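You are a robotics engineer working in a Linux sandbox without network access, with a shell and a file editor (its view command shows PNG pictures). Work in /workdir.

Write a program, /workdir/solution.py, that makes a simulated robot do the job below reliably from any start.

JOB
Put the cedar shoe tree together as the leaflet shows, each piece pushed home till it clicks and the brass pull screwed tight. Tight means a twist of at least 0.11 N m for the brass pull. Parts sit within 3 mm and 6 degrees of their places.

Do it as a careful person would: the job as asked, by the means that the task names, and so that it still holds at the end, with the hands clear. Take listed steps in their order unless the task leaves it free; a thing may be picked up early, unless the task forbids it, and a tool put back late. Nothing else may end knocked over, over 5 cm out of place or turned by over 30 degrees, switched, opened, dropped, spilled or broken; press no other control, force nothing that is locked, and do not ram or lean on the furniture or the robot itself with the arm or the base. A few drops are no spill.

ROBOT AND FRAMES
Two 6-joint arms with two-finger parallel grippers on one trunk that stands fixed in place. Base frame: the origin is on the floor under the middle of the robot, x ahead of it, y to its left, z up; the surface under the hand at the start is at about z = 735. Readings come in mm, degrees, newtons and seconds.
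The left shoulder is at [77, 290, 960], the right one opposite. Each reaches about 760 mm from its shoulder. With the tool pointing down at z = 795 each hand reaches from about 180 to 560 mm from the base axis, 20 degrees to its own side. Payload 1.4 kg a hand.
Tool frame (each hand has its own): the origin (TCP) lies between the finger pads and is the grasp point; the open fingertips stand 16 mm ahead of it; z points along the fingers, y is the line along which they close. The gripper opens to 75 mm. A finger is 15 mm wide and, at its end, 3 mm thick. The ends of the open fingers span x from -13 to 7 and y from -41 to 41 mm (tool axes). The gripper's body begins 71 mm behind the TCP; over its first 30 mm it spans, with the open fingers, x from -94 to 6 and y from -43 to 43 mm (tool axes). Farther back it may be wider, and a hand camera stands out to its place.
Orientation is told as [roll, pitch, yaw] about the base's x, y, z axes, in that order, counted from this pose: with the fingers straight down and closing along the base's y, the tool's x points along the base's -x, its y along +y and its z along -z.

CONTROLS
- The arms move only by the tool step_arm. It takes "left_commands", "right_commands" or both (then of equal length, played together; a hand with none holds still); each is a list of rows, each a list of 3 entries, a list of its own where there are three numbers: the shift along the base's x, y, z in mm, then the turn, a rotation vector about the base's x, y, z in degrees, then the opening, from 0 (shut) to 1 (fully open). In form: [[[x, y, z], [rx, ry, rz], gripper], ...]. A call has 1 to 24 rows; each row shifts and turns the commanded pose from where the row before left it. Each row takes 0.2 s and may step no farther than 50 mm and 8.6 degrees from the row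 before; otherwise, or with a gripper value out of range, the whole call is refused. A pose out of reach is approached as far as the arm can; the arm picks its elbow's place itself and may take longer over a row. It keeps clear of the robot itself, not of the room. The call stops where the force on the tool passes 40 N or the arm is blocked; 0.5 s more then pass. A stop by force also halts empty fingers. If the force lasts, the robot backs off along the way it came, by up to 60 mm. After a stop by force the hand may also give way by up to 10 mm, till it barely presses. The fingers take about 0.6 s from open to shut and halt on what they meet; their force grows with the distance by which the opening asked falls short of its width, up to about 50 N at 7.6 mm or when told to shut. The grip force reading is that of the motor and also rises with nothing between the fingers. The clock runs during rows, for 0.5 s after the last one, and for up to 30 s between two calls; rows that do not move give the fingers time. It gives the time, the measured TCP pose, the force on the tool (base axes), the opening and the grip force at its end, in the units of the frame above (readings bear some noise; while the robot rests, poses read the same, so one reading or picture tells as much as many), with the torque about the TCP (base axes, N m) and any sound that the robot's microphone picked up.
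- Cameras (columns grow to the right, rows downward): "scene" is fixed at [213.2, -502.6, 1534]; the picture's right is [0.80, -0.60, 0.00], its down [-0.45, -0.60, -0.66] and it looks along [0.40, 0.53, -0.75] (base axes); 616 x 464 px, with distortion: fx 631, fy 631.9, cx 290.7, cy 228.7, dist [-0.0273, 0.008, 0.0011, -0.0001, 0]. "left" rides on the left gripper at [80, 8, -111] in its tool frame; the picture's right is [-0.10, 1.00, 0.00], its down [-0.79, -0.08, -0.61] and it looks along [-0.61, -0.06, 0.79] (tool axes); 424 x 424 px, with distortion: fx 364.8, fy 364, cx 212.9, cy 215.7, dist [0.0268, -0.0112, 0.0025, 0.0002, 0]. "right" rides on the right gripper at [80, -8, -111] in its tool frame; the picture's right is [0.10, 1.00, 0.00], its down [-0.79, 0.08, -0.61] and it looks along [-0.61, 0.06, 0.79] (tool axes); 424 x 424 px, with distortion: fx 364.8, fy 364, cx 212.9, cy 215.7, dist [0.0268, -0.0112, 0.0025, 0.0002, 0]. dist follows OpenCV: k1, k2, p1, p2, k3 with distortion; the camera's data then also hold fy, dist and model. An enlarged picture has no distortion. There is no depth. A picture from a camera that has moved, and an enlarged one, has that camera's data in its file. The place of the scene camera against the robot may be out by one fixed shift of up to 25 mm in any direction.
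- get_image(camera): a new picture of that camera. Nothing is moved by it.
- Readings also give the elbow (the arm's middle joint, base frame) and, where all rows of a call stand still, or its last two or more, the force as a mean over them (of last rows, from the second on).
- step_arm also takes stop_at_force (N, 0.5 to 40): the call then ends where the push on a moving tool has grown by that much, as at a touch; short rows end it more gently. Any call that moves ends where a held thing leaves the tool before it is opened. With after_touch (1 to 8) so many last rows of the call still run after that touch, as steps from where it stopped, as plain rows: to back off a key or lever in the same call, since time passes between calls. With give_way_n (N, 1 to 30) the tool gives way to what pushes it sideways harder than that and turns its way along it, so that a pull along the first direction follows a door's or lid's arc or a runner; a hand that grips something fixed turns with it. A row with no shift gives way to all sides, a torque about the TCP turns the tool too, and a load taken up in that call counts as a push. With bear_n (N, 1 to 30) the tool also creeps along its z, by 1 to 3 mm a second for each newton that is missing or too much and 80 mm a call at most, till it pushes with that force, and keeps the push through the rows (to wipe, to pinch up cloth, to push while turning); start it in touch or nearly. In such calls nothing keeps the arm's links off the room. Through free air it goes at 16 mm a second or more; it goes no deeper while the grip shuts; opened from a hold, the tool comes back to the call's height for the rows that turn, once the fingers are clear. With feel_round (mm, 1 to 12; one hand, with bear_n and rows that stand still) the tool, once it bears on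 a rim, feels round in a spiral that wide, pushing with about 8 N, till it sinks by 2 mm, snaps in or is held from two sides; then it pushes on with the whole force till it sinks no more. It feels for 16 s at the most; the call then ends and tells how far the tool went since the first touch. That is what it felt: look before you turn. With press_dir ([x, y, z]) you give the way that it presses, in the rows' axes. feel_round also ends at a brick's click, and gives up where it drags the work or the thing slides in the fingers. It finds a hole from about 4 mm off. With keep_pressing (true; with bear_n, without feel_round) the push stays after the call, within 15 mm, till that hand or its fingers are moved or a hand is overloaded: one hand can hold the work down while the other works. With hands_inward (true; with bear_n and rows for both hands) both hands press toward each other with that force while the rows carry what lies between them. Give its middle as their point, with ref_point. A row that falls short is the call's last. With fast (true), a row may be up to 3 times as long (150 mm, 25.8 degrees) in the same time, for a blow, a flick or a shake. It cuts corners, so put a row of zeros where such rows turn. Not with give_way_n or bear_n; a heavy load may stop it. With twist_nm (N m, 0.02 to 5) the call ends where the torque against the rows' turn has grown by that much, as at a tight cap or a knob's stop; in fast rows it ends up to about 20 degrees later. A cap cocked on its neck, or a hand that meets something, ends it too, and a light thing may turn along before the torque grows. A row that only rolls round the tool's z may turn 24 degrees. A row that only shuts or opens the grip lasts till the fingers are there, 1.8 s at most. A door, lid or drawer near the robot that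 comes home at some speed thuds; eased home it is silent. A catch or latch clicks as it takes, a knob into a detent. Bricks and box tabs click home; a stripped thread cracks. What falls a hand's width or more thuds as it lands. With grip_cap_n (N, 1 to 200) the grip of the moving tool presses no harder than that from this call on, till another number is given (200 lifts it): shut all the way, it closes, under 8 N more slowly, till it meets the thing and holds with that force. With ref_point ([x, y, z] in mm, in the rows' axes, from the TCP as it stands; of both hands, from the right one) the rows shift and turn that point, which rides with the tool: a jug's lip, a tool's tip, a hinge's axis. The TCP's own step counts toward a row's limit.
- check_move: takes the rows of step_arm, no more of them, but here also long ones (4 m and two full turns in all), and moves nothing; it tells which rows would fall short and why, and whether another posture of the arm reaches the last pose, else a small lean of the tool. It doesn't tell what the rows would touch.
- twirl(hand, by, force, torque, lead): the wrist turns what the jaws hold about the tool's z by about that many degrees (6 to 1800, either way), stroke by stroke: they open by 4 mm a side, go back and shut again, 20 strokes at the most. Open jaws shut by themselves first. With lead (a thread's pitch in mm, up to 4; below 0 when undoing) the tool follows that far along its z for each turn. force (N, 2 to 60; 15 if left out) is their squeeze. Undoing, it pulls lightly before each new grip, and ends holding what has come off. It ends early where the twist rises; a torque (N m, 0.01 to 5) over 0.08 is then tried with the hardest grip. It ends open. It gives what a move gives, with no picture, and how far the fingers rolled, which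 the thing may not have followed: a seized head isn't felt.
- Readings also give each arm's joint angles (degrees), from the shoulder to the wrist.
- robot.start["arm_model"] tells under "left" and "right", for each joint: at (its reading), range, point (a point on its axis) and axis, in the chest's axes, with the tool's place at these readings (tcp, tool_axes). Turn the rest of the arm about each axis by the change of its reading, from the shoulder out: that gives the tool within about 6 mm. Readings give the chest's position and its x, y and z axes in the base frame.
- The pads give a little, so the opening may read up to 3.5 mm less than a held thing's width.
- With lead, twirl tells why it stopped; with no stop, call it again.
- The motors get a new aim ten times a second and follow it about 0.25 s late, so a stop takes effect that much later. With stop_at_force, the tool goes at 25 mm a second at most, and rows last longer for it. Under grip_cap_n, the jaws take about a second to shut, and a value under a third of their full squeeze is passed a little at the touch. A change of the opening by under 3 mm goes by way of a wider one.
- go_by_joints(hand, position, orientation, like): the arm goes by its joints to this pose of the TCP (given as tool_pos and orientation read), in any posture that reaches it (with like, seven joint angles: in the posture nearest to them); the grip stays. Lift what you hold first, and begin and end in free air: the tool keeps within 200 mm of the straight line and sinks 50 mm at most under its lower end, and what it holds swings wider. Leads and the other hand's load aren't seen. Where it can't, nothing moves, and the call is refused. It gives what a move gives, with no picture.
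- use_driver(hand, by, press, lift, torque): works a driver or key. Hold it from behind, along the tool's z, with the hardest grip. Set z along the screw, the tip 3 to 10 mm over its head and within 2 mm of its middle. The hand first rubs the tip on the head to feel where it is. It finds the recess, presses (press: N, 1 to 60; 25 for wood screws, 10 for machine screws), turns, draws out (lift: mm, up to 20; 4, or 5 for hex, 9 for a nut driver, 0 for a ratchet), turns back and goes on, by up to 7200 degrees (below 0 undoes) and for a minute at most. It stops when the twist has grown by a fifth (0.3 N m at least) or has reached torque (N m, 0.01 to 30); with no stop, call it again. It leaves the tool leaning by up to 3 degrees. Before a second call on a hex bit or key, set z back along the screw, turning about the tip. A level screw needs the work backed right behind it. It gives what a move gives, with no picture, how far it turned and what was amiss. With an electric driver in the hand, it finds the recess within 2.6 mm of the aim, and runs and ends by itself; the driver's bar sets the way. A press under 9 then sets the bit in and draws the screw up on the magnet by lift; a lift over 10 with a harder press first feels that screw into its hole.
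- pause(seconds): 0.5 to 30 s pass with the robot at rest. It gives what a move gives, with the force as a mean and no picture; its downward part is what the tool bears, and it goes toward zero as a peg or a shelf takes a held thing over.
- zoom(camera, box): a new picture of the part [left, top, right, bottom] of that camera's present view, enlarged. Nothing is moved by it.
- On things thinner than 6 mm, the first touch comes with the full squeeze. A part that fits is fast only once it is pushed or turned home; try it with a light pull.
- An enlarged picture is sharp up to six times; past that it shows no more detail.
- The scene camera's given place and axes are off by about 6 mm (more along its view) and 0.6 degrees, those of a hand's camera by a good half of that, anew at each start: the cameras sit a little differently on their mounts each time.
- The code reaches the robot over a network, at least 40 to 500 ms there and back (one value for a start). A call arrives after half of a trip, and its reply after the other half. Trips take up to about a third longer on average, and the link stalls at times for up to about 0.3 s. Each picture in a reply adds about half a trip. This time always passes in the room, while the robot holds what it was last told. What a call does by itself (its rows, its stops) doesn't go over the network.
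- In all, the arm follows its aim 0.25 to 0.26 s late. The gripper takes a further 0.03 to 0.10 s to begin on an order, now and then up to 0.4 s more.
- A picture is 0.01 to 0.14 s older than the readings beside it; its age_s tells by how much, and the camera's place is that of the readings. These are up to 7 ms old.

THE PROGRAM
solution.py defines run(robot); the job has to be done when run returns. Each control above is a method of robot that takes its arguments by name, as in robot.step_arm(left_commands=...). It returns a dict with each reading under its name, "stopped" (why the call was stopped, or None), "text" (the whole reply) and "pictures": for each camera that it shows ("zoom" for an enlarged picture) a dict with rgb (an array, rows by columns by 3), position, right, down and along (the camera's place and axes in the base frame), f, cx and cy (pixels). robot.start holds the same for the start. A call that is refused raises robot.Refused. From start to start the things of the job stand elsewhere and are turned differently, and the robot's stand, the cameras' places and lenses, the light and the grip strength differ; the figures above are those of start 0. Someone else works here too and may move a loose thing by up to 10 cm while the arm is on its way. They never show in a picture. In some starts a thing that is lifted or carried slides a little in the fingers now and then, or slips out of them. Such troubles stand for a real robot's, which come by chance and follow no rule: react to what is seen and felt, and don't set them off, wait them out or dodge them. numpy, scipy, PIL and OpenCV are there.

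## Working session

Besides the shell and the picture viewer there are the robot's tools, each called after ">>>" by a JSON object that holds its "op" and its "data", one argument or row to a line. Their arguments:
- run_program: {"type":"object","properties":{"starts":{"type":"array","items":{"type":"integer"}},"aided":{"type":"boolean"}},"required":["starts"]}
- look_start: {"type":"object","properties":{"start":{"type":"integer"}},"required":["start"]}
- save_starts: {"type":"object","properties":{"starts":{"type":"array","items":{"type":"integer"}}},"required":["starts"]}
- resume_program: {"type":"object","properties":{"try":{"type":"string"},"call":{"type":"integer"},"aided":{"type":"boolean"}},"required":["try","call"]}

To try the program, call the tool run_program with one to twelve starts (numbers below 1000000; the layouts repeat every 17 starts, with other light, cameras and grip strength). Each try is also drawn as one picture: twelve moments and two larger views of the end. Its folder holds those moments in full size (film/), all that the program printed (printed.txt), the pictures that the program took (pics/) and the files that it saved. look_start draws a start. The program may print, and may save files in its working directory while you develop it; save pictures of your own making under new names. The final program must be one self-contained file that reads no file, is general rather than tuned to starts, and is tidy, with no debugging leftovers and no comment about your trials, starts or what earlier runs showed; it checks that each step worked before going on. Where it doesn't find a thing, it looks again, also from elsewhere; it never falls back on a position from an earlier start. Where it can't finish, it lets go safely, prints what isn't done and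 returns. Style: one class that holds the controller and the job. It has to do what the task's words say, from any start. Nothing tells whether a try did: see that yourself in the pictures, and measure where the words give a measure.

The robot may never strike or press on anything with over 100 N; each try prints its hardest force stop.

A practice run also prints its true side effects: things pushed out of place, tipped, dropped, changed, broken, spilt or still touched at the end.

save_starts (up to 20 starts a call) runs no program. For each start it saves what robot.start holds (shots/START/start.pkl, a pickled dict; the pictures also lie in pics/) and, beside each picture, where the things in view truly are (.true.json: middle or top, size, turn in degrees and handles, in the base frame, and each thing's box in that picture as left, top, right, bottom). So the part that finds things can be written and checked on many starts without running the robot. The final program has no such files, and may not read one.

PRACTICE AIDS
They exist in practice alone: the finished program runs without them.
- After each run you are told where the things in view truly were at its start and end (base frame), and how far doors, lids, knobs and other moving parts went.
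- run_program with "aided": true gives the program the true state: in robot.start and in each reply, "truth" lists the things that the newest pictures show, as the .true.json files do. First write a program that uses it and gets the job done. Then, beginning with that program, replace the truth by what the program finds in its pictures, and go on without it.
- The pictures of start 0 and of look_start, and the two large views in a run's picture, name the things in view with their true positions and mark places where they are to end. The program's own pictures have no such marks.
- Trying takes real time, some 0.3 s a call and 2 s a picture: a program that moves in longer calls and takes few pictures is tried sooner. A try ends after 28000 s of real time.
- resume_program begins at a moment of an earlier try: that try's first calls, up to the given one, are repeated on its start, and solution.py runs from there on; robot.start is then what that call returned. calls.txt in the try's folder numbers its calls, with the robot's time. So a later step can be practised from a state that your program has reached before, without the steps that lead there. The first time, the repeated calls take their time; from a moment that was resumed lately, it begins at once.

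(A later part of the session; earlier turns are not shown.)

```bash
cd /workdir; cat src/00_head.py src/02_helpers.py src/03_core.py
```

```text
"""Puts the cedar shoe tree together: side wing, two tubes, heel block, brass pull.

The arms are soft and their readings are some degrees off, so every part is located by fitting
its outline in the hand cameras' pictures. One Kalman filter holds the parts' poses, the arms'
joint offsets and the cameras' mounts. Lengths are in mm, angles in degrees, forces in N.
"""
from contextlib import suppress
from functools import partial
from itertools import product
from types import SimpleNamespace as Record

import cv2
import numpy as np
from scipy.ndimage import gaussian_filter1d, map_coordinates
from scipy.spatial import ConvexHull, KDTree
from scipy.spatial.transform import Rotation

TABLE = 735.0
FULL_GAP = 75.0
DOWN = np.diag([-1.0, 1.0, -1.0, 1.0])
JOINTS = [0, 1, 3, 4, 5, 6]
STIFFNESS = np.array([80.0, 80.0, 80.0, 10.0, 10.0, 10.0])  # N m per radian
FRICTION = np.array([0.18, 0.35, 0.25, 0.2, 0.15, 0.2])  # lag of a moving joint
LEEWAY = np.array([[6, 6, 22, 8, 8, 9], [6, 6, 10, 8, 8, 9]]).T  # kept from the joints' limits

# A finger's sections in the tool frame: z, front x, back x, inner y, outer y.
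FINGER = np.array([[16, 3.5, -3.3, 0, 2.5], [15.3, 6.4, -5.3, 0, 2.7], [0, 6.5, -18.7, 0, 4],
                   [-12, 6.3, -29.6, 0.9, 7.7], [-20, 6.9, -34.8, 0.9, 10.5],
                   [-35, 6.8, -49.7, 1.7, 16.9], [-60, 7, -92, 1.5, 27]])
# The gripper's body and its camera: half the width, and the corners' x and z.
HAND = [(45, [(-64, -45), (-94, -62), (-94, -100), (-45, -160), (8, -160), (8, -45)]),
        (20, [(8, -100), (97, -98), (100, -120), (8, -160)])]
STRETCHED = 50  # with its elbow bent less than this, an arm swings easily
SHELF = (185.0, 915.0)  # front and top of the robot's own shelf
LEAFLET = (590.0, 0.35)  # foot and slope of the leaflet, for a hand that leans toward it
# How far beyond its outline a solid of each kind is taken to hide edges.
MARGINS = {"wood": 1.2, "brass": 1.2, "dark": 0.7, "hole": 2.5}

# Spots on the table to look at, and where a hand hovers to see what it is about to grip.
LOOKOUTS = [("right", (490, -180)), ("left", (460, 80)), ("right", (480, -400)),
            ("right", (590, -50)), ("right", (650, -290)), ("left", (570, 150)),
            ("right", (370, -80)), ("left", (360, 60)), ("right", (350, -300)),
            ("left", (450, 260)), ("left", (290, 260)), ("left", (270, 90)),
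            ("right", (270, -100))]
HOVER = (25, 0, -95)
NEAR = 480  # up to here the arms are steady enough to join parts
FARTHEST = 700.0  # beyond this there is only the leaflet, with its drawings of the parts
# Spots of the table that are checked for other things before a part is put down.
CELLS = np.array(list(product(range(220, 560, 8), range(-440, 441, 8), [TABLE])))

# Where the parts belong in the toe's frame, and how deep a tube sits in a block.
WING_SEAT = (0, -0.8, 0)
TUBE_SEATS = [(-35.5, 1, 14), (-35.5, 1, 36)]
HEEL_SEAT = (-68.5, -2.2, 0)
PULL_SEAT = (-90.5, -2.2, 50)
SOCKET = 20.0
# Aims tried one after another at a hole: across the camera's view, and along it.
SEARCH = [(0, 0), (0, 1.8), (0, -1.8), (1.8, 0), (-1.8, 0), (0, 3.6), (0, -3.6), (1.8, 2),
          (-1.8, 2), (1.8, -2), (-1.8, -2)]
TIGHT = 0.24  # N m as read: the 0.11 asked for, plus the joints' friction and noise

# The ways in which a part can lie, the usual one first.
TUBE_RESTS = [dict(yaws=range(-180, 0, 6), height=height) for height in (13.5, 0.0)]
WING_RESTS = [{}, dict(side=90, tilt=90), dict(side=-90, tilt=139, rock=19)]
HEEL_RESTS = [{}, dict(tilt=90), dict(side=90, tilt=94, rock=12), dict(side=-90, tilt=94, rock=-12)]
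PULL_RESTS = [dict(yaws=[0], tilt=tilt) for tilt in (0, 180)]
PULL_RESTS += [dict(yaws=range(0, 360, 20), tilt=tilt) for tilt in (74, 90)]

# How a part is gripped: fingertips' place in its frame (or in a base frame within that), the
# hand's yaws and leans (the first is best), its largest roll, turns that make no difference to the
# grip, how far back the fingers clear the part, their gap round it, its width, the squeeze.
Grip = partial(Record, base=np.eye(4), yaws=[0], leans=[0], roll=0, turns=[0], width=0)
TOE_GRIP = Grip(tip=(37, 11.5, 6), yaws=(180, 174, 186), leans=(22, 16, 10), roll=24, clearance=55,
                gap=75, width=51, force=40)
PAIR_GRIP = Grip(tip=(5, -5, 6), yaws=[180], leans=(20, 14, 26), roll=4, clearance=60, gap=75,
                 width=68, force=40)
WING_GRIP = Grip(tip=(36, -28.5, 5), yaws=(180, 174, 168, 162, 186, 192), leans=(20, 15, 10),
                 roll=20, clearance=55, gap=58, width=24, force=35)
TUBE_GRIP = Grip(tip=(-8, 0, -8), yaws=(0, 6, -6), leans=(20, 16), roll=24, turns=(0, 180),
                 clearance=40, gap=30, width=8, force=45)
HEEL_GRIP = Grip(tip=(-20, 0, 12), yaws=(0, 6, -6, 12, -12), leans=(16, 12, 8), roll=20,
                 clearance=60, gap=72, width=52, force=40)
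SCREW_GRIP = Grip(tip=(0, 0, 8), turns=(-30, -60, 0, -90), clearance=45, gap=46, width=24, force=35)
# The parted fingertips, just above the toe's front, before they hold it down. For the long work
# of screwing they are set farther from its nose, since it creeps out from under them.
STEADY_GRIP, LASTING_GRIP = (
    Grip(tip=tip, yaws=(180, 170, 190), leans=(38, 34), clearance=50, gap=26, width=26)
    for tip in [(90, 0, 31), (78, 0, 35)])
# The way and the height of a fingertip that rolls the wing onto its foot: from its back or, from
# the second point on, from its flat face.
ROLLING = np.array([(0, 0, 30), (24, 0, 25), (37, 0, 24), (53, 0, 22), (64, 0, 17)])
# The hand's yaws and leans for laying a part elsewhere, and for tipping a toppled one up.
SHIFTING = [(0, (30, 35, 20, 10)), (180, (30, 20, 10))]
TIPPING = [(180, [42]), (0, [-32])]
TIPPED_BY = 74

# What a piece of work needs round a part: free areas (x from, x to, y from, y to) and hand poses
# within reach (arm, fingertips, yaw, lean).
WING_WORK = Record(areas=[(-25, 120, -74, 44)],
                   poses=[("right", (36, -52, 13), 180, 20), ("right", (42, -66, 5), 180, 20),
                          ("right", (5, -5, 6), 180, 20), ("right", (37, 11.5, 6), 180, 22),
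                          ("right", (65, -5, 87), 180, 20)])
REAR_WORK = Record(areas=[(-10, 120, -46, 42), (-195, 0, -20, 20), (-175, -60, -44, 40)],
                   poses=[("right", (90, 0, 23), 180, 38), ("right", (168, 0, 90), 180, 38),
                          ("right", (5, -5, 6), 180, 20), ("left", (-25, 1, 72), 0, 20),
                          ("left", (-135, 1, 75), 0, 20), ("left", (-43, 1, 6), 0, 20),
                          ("left", (-135, -2, 8), 0, 16), ("left", (-90, -2, 58), -20, 0),
                          ("left", (-90, -2, 90), 30, 0), ("left", (-90, -2, 58), 60, 0)])
# The part of the tube rest that lies under one tube.
BED = [[x, y, 4] for x in range(-44, 45, 11) for y in (-17, 0, 17)]

# Corners of the wooden parts. Toe and wing share a frame: x runs from the rear face to the tip.
# The heel's x points out of its drilled face. All stand on z = 0.

Trouble = RuntimeError


def among(thing, things):
    return any(thing is other for other in things)


def frame(shift=(0, 0, 0), turn=(0, 0, 0)):
    """A pose from a position and a rotation vector."""
    pose = np.eye(4)
    pose[:3, :3] = cv2.Rodrigues(np.radians(np.asarray(turn, float)))[0]
    pose[:3, 3] = shift
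    return pose


def inverse(pose):
    return np.linalg.inv(pose)


def rotvec(matrix):
    return Rotation.from_matrix(matrix[:3, :3]).as_rotvec(degrees=True)


def twist(start, end):
    """Shift and turn from one pose to another, in the first one's axes."""
    step = inverse(start) @ end
    return np.r_[step[:3, 3], rotvec(step)]


def stride(start, end):
    """Shift and turn from one pose to another, in the base's axes."""
    return np.r_[end[:3, 3] - start[:3, 3], rotvec(end[:3, :3] @ start[:3, :3].T)]


def apart(first, second):
    return np.linalg.norm(first[:3, 3] - second[:3, 3])


def nudged(pose, step):
    return pose @ frame(step[:3], step[3:])


def shifted(pose, shift):
    return frame(shift) @ pose


def between(start, end, share):
    step = stride(start, end) * share
    pose = frame(turn=step[3:]) @ start
    pose[:3, 3] = start[:3, 3] + step[:3]
    return pose


def apply(pose, points):
    return np.asarray(points, float) @ pose[:3, :3].T + pose[:3, 3]


def heading(pose):
    return np.degrees(np.arctan2(pose[1, 0], pose[0, 0]))


def on_table(x, y, yaw):
    return frame((x, y, TABLE), (0, 0, yaw))


def paced(start, goals, speed):
    """Poses a row apart on straight lines through the goals, slower at both ends."""
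    poses = [start]
    for goal in goals:
        first, step = poses[-1], stride(poses[-1], goal)
        length = max(np.linalg.norm(step[:3]), 6 * np.linalg.norm(step[3:]))
        if length > 0.01:
            shares = np.linspace(0, 1, 2 + int(length / speed))[1:]
            poses += [between(first, goal, share) for share in shares]
    if len(poses) == 1:
        return poses
    while np.linalg.norm(stride(*poses[-2:])) > 10:
        poses.insert(-1, between(*poses[-2:], 0.55))
    if np.linalg.norm(stride(*poses[:2])) > 20:
        poses.insert(1, between(*poses[:2], 0.35))
    return poses[1:]


def room(site, areas, points):
    """How far each point stays from these areas round a site."""
    x, y, _ = apply(inverse(site), points).T
    return np.min([np.max([x0 - x, x - x1, y0 - y, y - y1], 0) for x0, x1, y0, y1 in areas], 0)


def hand_pose(tip, yaw, lean=0.0, roll=0.0):
    """The tool with its fingertips at tip, its body toward yaw, leaning to its camera's side."""
    return (frame(tip, (0, 0, yaw)) @ frame(turn=(roll, 0, 0)) @ frame(turn=(0, -lean, 0))
            @ DOWN @ frame((0, 0, -16)))


def piece(points, material, axis=(0, 0, 1)):
    """A convex solid with its corners, its bounding planes and, if it is round, its axis."""
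    hull = ConvexHull(points)
    planes = np.unique(hull.equations.round(4), axis=0)
    return Record(points=np.asarray(points, float)[hull.vertices], planes=planes,
                  material=material, axis=np.array(axis, float))


def carved(corners):
    return piece([[float(v) for v in c.split(",")] for c in corners.split()], "wood")


def turned(profile, pose=np.eye(4), material="brass"):
    """A round piece from (z, radius) pairs."""
    angles = np.radians(np.arange(0, 360, 15))
    rings = [np.c_[r * np.cos(angles), r * np.sin(angles), z + 0 * angles] for z, r in profile]
    return piece(apply(pose, np.vstack(rings)), material, pose[:3, 2])


def placed(part, pose):
    return piece(apply(pose, part.points), part.material, pose[:3, :3] @ part.axis)


def filled(part):
    """Points on and in a piece."""
    grid = np.array(list(product(*np.linspace(part.points.min(0), part.points.max(0), 6).T)))
    inside = (grid @ part.planes[:, :3].T + part.planes[:, 3]).max(1) < 0.1
    return np.vstack([part.points[::2], grid[inside]])


def lowest(pieces, pose):
    return min(apply(pose, part.points)[:, 2].min() for part in pieces)


def resting(pieces, yaws=range(0, 360, 12), side=0, tilt=0, rock=0, height=0.0):
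    """A way to lie: tilted toward one side, rolled on along that side, so high over the table.
    The yaws are those at which it looks different."""
    pose = frame(turn=tilt * frame(turn=(0, 0, side))[:3, 1]) @ frame(turn=(0, 0, -rock))
    pose[2, 3] = height - lowest(pieces, pose)
    return Record(pose=pose, yaws=yaws, side=side, tilt=tilt)


def rest_of(thing, pose):
    """The thing's way to lie that is nearest to this pose."""
    return min(thing.rests, key=lambda rest: np.linalg.norm(
        (pose[2] - rest.pose[2] - (0, 0, 0, TABLE)) * (30, 30, 30, 1)))


def settled(thing, pose):
    """Where a thing comes to lie that is let go at this pose."""
    rest = rest_of(thing, pose)
    yaw = heading(pose @ inverse(rest.pose)) if len(rest.yaws) > 1 else 0.0
    return on_table(*pose[:2, 3], yaw) @ rest.pose


def toppled(thing):
    return thing is not None and not thing.holder and thing.pose[2, 2] < 0.9


def relay_grip(thing, rest, yaw, leans):
    """A grip round the middle of a thing that lies this way; the leans count from the vertical."""
    points, floor = thing.pieces[0].points, 1 + 6.5 * abs(np.sin(np.radians(leans[0])))
    yaw, leans = rest.side + yaw, np.add(leans, rest.tilt * np.cos(np.radians(yaw)))
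    pose = hand_pose((points.min(0) + points.max(0)) / 2, yaw, leans[0])
    tip, width = apply(pose, (3, 0, 27)), np.ptp(points @ pose[:3, 1])
    tip += rest.pose[2, :3] * max(0.0, floor - apply(rest.pose, tip)[2])
    turns = (20, 0, 40, 60, 80, -20, -40, -60, -80) if len(rest.yaws) == 1 else [0]
    return Grip(tip=tip, yaws=[yaw], leans=leans, turns=turns, clearance=width / 2 + 33,
                gap=min(width + 22, FULL_GAP), width=width, force=35)


def rolling_grip(rest):
    """A fingertip just above the upper edge of a toppled wing, with the other one behind it and
    higher up; and the shifts, in the wing's frame, that roll the wing onto its foot."""
    flat = rest.side > 0
    edge = apply(rest.pose, (37, -40.7 if flat else -16, 0))
    ground = inverse(rest.pose) @ frame(edge * [1, 1, 0], (0, 0, -rest.side))
    base = ground @ frame((-2, 0, edge[2] + 7), (0, 24, 0)) @ frame((-9.5, 0, 0))
    track = ROLLING[int(flat):] - (ROLLING[int(flat), 0], 0, edge[2] + 7.5)
    return Grip(base=base, tip=(0, 0, 0), leans=(10, 20, 0, 30), clearance=50, gap=14, width=14,
                turns=(90, -90, 75, 105, -75, -105)), track @ ground[:3, :3].T


def widest_gap(pose, points):
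    """How far the fingers can open at this tool pose without touching one of these points."""
    x, y, z = apply(inverse(pose), points).T
    beside = (x > -35) & (x < 15) & (z > -30) & (z < 22)
    return 2 * (np.abs(y[beside]).min(initial=FULL_GAP) - 6)


def gripper_pieces(gap):
    """Both fingertips first, then the rest of the fingers and the body."""
    levels = [np.array([[x, y + gap / 2, z] for x in (front, back) for y in (inner, outer)])
              for z, front, back, inner, outer in FINGER]
    spans = [levels[:3]] + [levels[i:i + 2] for i in range(2, len(levels) - 1)]
    fingers = [piece(np.vstack(span) * [1, side, 1], "dark") for span in spans for side in (1, -1)]
    body = [[x, y, z] for x in (-94, 8) for y in (-80, 80) for z in (-100, -58)]
    return fingers + [piece(body, "dark")]


def forward(arm, q):
    """Tool pose and Jacobian (per degree) at these joint angles."""
    pose, axes, points = np.eye(4), [], []
    for axis, point, angle in zip(arm.axes, arm.points, q - arm.zero):
        axes.append(pose[:3, :3] @ axis)
        points.append(apply(pose, point))
        joint = frame(turn=axis * angle)
        joint[:3, 3] = point - joint[:3, :3] @ point
        pose = pose @ joint
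    pose = pose @ arm.zero_pose
    axes = np.array(axes)
    return pose, np.vstack([np.radians(np.cross(axes, pose[:3, 3] - points)).T, axes.T])


def joints_for(arm, goal, q, margin=0.0):
    """Joint angles near q that come nearest to this tool pose, and by how much they miss it."""
< truncated lines 326-587 >
...g.pose[:3, :3].T, thing.pose[:3, 3])) * -1
            spread = to_thing * [shift, shift / 3, shift, turn / 2, turn, turn / 2]
        else:
            rise = min(shift, 3.0) * (thing.pose[2, 3] > TABLE + 40 or toppled(thing))
            rock = min(turn, 5.0) * toppled(thing)
            spread = np.kron(np.eye(2), thing.pose[:3, :3].T)
            spread *= [shift, shift, rise, rock, rock, turn]
        if thing.spin:
            spread[thing.spin] = 0
        self.cov[block, block] += spread @ spread.T

    def lay(self, thing, pose, shift=3.0, turn=3.0):
        """Notes that a thing lies on the table at about this pose."""
        thing.holder, thing.pose = None, settled(thing, pose)
        self.doubt(thing, shift, turn, afresh=True)

    def forget(self, thing):
        """Notes that a thing has to be found anew, and where it was last."""
        if thing.pose is not None:
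            thing.last = apply(self.where(thing), thing.middle)[:2]
        thing.holder = thing.pose = None

    # ---- Seeing

    def picture(self, arm):
        """A hand camera's view, taken once the arm has stopped swinging."""
        for _ in range(6):
            before, picture = arm.read, self.robot.get_image(camera=arm.name)["pictures"][arm.name]
            self.note_pose(arm, camera_pose(picture) @ inverse(arm.camera), arm.q)
            if np.linalg.norm(stride(before, arm.read)) < 2.2:
                break
        rgb = picture["rgb"].astype(np.float32)
        view = Record(arm=arm, size=np.array(rgb.shape[1::-1]),
                      focal=np.array([picture["f"], picture.get("fy", picture["f"])]),
                      centre=np.array([picture["cx"], picture["cy"]]))
        lens = np.c_[np.r_[np.diag(view.focal), [[0, 0]]], np.r_[view.centre, 1]]
        grid = cv2.initUndistortRectifyMap(lens, np.array(picture.get("dist", np.zeros(5))), None,
                                           lens, rgb.shape[1::-1], cv2.CV_32FC1)
        rgb = cv2.remap(rgb, *grid, cv2.INTER_CUBIC, borderMode=cv2.BORDER_REPLICATE).clip(0)
        if arm.table_colour is None:
            arm.table_colour = np.median(rgb[20:170, 60:-60].reshape(-1, 3), axis=0) + 6
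        colour_maps(view, rgb, arm.table_colour)
        view.grippers = {hand.name: gripper_pieces(hand.gap) for hand in self.arms}
        return view

    def solids(self, view, apart_from=None):
        """All known things and both grippers, as (piece, pose in the camera's frame)."""
        back, found = inverse(self.camera(view)), []
        for thing in self.things:
            if thing is not apart_from and thing.pose is not None:
                found += [(part, back @ self.where(thing)) for part in thing.pieces + thing.holes]
        for hand in self.arms:
            if hand is not apart_from:
                pose = back @ self.tool(hand)
                found += [(part, pose) for part in view.grippers[hand.name]]
        return found

    def measure(self, view, pieces, pose, reach, others):
        """Edge offsets (mm) along the visible outline, and how a change of pose moves them."""
        rows, whole = [], 0
        for part in pieces:
            scale = max(apply(pose, part.points)[:, 2].mean(), 60) / view.focal[0]
            points, normals = outline(view, part, pose, max(2.0, 1.2 / scale))
            pixels = project(view, points)
            seam = 2.0 * (part.material == "wood")
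            siblings = [solid(other, pose, 0.3 + seam * (other.material == "wood"))
                        for other in pieces if other is not part]
            keep = ~covered(points, part.material, siblings)
            whole += keep.sum()
            keep &= ((pixels > 5) & (pixels < view.size - 6)).all(1)
            keep[keep] = ~covered(points[keep], part.material, others)
            if not keep.any():
                continue
            points, normals, pixels = points[keep], normals[keep], pixels[keep]
            offsets, found = find_edges(view, pixels, normals, part.material,
                                        np.ceil(max(1.5, reach / scale)))
            refuted = (shows(view.outside[part.material] & ~view.murky, pixels - 2.5 * normals)
                       | shows(view.inside[part.material] & ~view.murky, pixels + 2.5 * normals))
            scales = points[:, 2] / view.focal[0]
            outward = np.c_[normals, -(normals * points[:, :2]).sum(1) / points[:, 2]]
            outward = outward @ pose[:3, :3]
            lever = np.radians(np.cross(apply(inverse(pose), points), outward))
            sector = np.floor(np.arctan2(normals[:, 1], normals[:, 0]) * 4 / np.pi)
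            rim = glancing_rim(part, points @ pose[:3, :3], outward)
            table = np.c_[outward, lever, scales, rim, offsets * scales + rim, found, sector]
            rows.append(table[found | refuted])
        rows = np.vstack(rows) if rows else np.zeros((0, 11))
        return rows[:, :8], rows[:, 8], rows[:, 9] > 0, rows[:, 10], whole

    def fit(self, view, thing, pieces, start, spread, reach):
        """Fits an outline from a guessed pose; quality is the share of it that lies on edges."""
        others = [solid(part, pose, MARGINS[part.material])
                  for part, pose in self.solids(view, thing or view.arm)]
        # Beside the pose, two biases are fitted: of all edges, and of the brass's mirroring rim.
        prior = np.diag(1 / np.r_[np.ones(6), 0.3, 0.05 if thing and thing.holder else 1.0] ** 2)
        prior[:6, :6] = np.linalg.inv(spread + 0.12 ** 2 * np.eye(6))
        state, reaches = np.zeros(8), [reach]
        while reaches[-1] > 0.8:
            reaches.append(reaches[-1] * 0.75)
        for reach in reaches + reaches[-1:] * 2:
            pose = nudged(start, state[:6])
            slopes, offsets, found, sectors, whole = self.measure(view, pieces, pose, reach, others)
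            if found.sum() < 8:
                return Record(quality=0.0, shown=len(found) / max(whole, 1), count=len(found))
            pixel, error = slopes[:, 6], offsets - slopes[:, 6:] @ state[6:]
            noise = np.hypot(np.hypot(0.25, 0.5 * pixel), 0.4 * reach)
            weights = found / noise ** 2 / (1 + (2 * error / noise) ** 2)
            normal = slopes.T @ (slopes * weights[:, None])
            state += np.linalg.solve(normal + prior, slopes.T @ (weights * error) - prior @ state)
        pull = slopes.T @ (weights * offsets)
        lump = normal[:6, 6:] @ np.linalg.inv(normal[6:, 6:] + prior[6:, 6:])
        close = found & (np.abs(error) < np.maximum(0.45, 0.8 * pixel) + 0.7 * slopes[:, 7])
        _, sector, crowd = np.unique(sectors, return_inverse=True, return_counts=True)
        quality = np.average(close, weights=1 / np.maximum(crowd[sector], 4))
        strain = state @ prior @ state
        if among(thing, self.tubes) and not thing.holder:
            # Its outline hardly tells a tube on the rest from one on the table; the ground does.
            raised = np.sign(thing.pose[2, 3] - TABLE - 10)
            quality -= 2 * max(0.0, raised * (bare_beside(view, pose) - 0.55))
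        return Record(pose=pose, weight=normal[:6, :6] - lump @ normal[6:, :6],
                      pull=pull[:6] - lump @ pull[6:], shown=len(found) / whole, count=len(found),
                      quality=quality - 0.01 * max(0.0, strain - 20), strain=strain)

    def expect(self, view, thing):
        """Where a thing should show in the camera's frame, and the covariance of that."""
        pose, jacobian = self.sensitivity(view, thing, np.zeros(len(self.cov)))
        return pose, jacobian @ self.cov @ jacobian.T

    def track(self, view, thing, pieces, needed=True):
        """Looks for pieces where they are expected. True: seen; False: gone; None: unclear."""
        before, best = self.cov, None
        for shift, turn, penalty in [(0.15, 0.15, 0.0), (4.0, 6.0, 0.06)][:1 + needed]:
            self.cov = before.copy()
            if thing:
                self.doubt(thing, shift, turn)
            pose, spread = self.expect(view, thing)
            sigma = np.sqrt(np.abs(np.diag(spread)))
            reach = np.clip(2 * (sigma[:3].max() + 0.8 * sigma[3:].max()), 2.0, 10.0)
            fit = self.fit(view, thing, pieces, pose, spread, reach)
            fit.cov, fit.quality = self.cov, fit.quality - penalty
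            fit.hidden = fit.count < (40 if not needed else 10 if fit.shown > 0.2 else 20)
            if not best or (fit.quality > best.quality and not fit.hidden):
                best = fit
            if best.hidden or best.quality > 0.92:
                break
        bar = 0.88 - thing.lenience if toppled(thing) else 0.6 if needed else 0.8
        if best.hidden or best.quality < bar:
            self.cov = before
            return None if best.hidden or best.quality > 0.5 else False
        self.cov = best.cov
        self.absorb(view, thing, best)
        return True

    def guesses(self, view, thing):
        """Poses on the table at which a thing's shape covers patches of its colour, best first."""
        material, camera = thing.pieces[0].material, self.camera(view)
        mask = cv2.morphologyEx(view.patch[material].astype(np.uint8), cv2.MORPH_CLOSE,
                                np.ones((3, 3)))
        evidence = 2 * mask.astype(np.float32) - 1
        for part, pose in self.solids(view, thing):
            corners = apply(pose, part.points)
            if (corners[:, 2] > 12).all():
                hull = cv2.convexHull(project(view, corners).astype(np.int32))
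                cv2.fillConvexPoly(evidence, hull, 0)
            elif part.material == "dark":
                evidence[view.murky] = 0

        def under(pixel, lying):
            """The thing, lying this way, where its outline shows round this pixel."""
            aim, centre = pixel, apply(lying, thing.middle)
            for _ in range(3):
                ray = camera[:3, :3] @ np.r_[(aim - view.centre) / view.focal, 1]
                spot = camera[:3, 3] + ray * (camera[2, 3] - centre[2]) / max(-ray[2], 0.1)
                pose = shifted(lying, spot - centre)
                corners = apply(inverse(camera) @ pose, thing.pieces[0].points)
                aim = aim + np.clip(pixel - project(view, corners).mean(0), -50, 50)
            return pose

        ways = [on_table(0, 0, yaw) @ rest.pose for rest in thing.rests for yaw in rest.yaws
                if not rest.tilt or thing.last is not None]
        pad, found = 150, []
        padded = cv2.copyMakeBorder(evidence, pad, pad, pad, pad, cv2.BORDER_CONSTANT, value=0)
        _, _, boxes, middles = cv2.connectedComponentsWithStats((evidence > 0).astype(np.uint8))
        for (x, y, width, height, area), middle in zip(boxes[1:], middles[1:]):
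            for lying in ways if area > 60 else []:
                pose = inverse(camera) @ under(middle, lying)
                shapes = [project(view, apply(pose, part.points)) - middle
                          for part in thing.pieces[:2] if part.material == material]
                half = int(np.abs(np.vstack(shapes)).max()) + 5
                if half > pad or pose[2, 3] > 2.1 * (camera[2, 3] - TABLE):
                    continue
                stamp = np.zeros((2 * half + 1, 2 * half + 1), np.float32)
                for shape in shapes:
                    hull = cv2.convexHull((8 * (shape + half)).astype(np.int32))
                    cv2.fillConvexPoly(stamp, hull, 1, shift=3)
                if area < 0.25 * stamp.sum():
                    continue
                rim = cv2.dilate(stamp, np.ones((7, 7))) - stamp
                window = padded[y + pad - half:y + height + pad + half,
                                x + pad - half:x + width + pad + half]
                scores = cv2.matchTemplate(window, stamp / stamp.sum() - rim / rim.sum(),
                                           cv2.TM_CCORR)
                _, score, _, peak = cv2.minMaxLoc(scores)
                found.append((score, under(np.add(peak, (x, y)), lying)))
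        found.sort(key=lambda guess: -guess[0])
        chosen = []
        for score, pose in found:
            gaps = [twist(pose @ frame(thing.middle), other @ frame(thing.middle))
                    for other in chosen]
            new = all(np.linalg.norm(gap[:3]) > 12 or np.linalg.norm(gap[3:]) > 21 for gap in gaps)
            if score > 0.8 and new and pose[0, 3] < FARTHEST and len(chosen) < 10:
                chosen.append(pose)
        if thing is self.pull and self.toe.pose is not None and not among(self.heel, self.things):
            chosen.append(self.over_stud(3, 0))
        return chosen

    def slips(self, thing):
        """Poses to which a held thing may have slid or swung round in the fingers."""
        down = -self.tool(thing.holder)[2, :3] * [1, 0, 1]
        return [frame(down * drop, (0, swing, 0)) @ thing.pose
                for drop in (0, 10, -10, 20) for swing in (0, -15, 15, -30, 30)]

    def detect(self, view, thing):
        """Looks for a thing anywhere in this picture: on the table, or between the fingers."""
        known, before, fits = thing.pose, self.cov.copy(), []
        for pose in self.slips(thing) if thing.holder else self.guesses(view, thing):
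            thing.pose = pose
            self.doubt(thing, 6.0, 8.0, afresh=True)
            fit = self.fit(view, thing, thing.pieces, *self.expect(view, thing), 5.0)
            enough = fit.count > 25 if thing.holder else fit.shown > 0.6
            if enough and fit.quality > 0.75 - thing.lenience / 3:
                unusual = not thing.holder and rest_of(thing, pose) is not thing.rests[0]
                fit.guess, fit.score = pose, 100 * fit.quality - fit.strain - 8 * unusual
                fits.append(fit)
        thing.pose, self.cov = known, before
        if not fits:
            return False
        fits.sort(key=lambda fit: -fit.score)
        best = fits[0]
        if known is not None:
            pose, spread = self.expect(view, thing)
            for fit in [fit for fit in fits if fit.quality > best.quality - 0.1]:
                gap = twist(pose, fit.pose)
                blend = np.eye(6) + (spread + np.eye(6)) @ fit.weight
                alike = thing.holder or abs(fit.guess[2, 3] - known[2, 3]) < 5
                if alike and gap @ fit.weight @ np.linalg.solve(blend, gap) < 25:
                    self.absorb(view, thing, fit)
                    return True
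        # Any small brass thing looks somewhat like the pull.
        near = thing.last is not None and np.linalg.norm(best.guess[:2, 3] - thing.last) < 150
        if thing is self.pull and not thing.holder and (
                best.quality < 0.88 - near * thing.lenience or best.shown < 0.9
                or (best.guess[2, 2] < 0.9 and best.pose[2, 3] > 520)):
            return False
        thing.pose = best.guess
        self.doubt(thing, 8.0 if thing.holder else 50.0, 15.0, afresh=True)
        self.absorb(view, thing, best)
        return True
```

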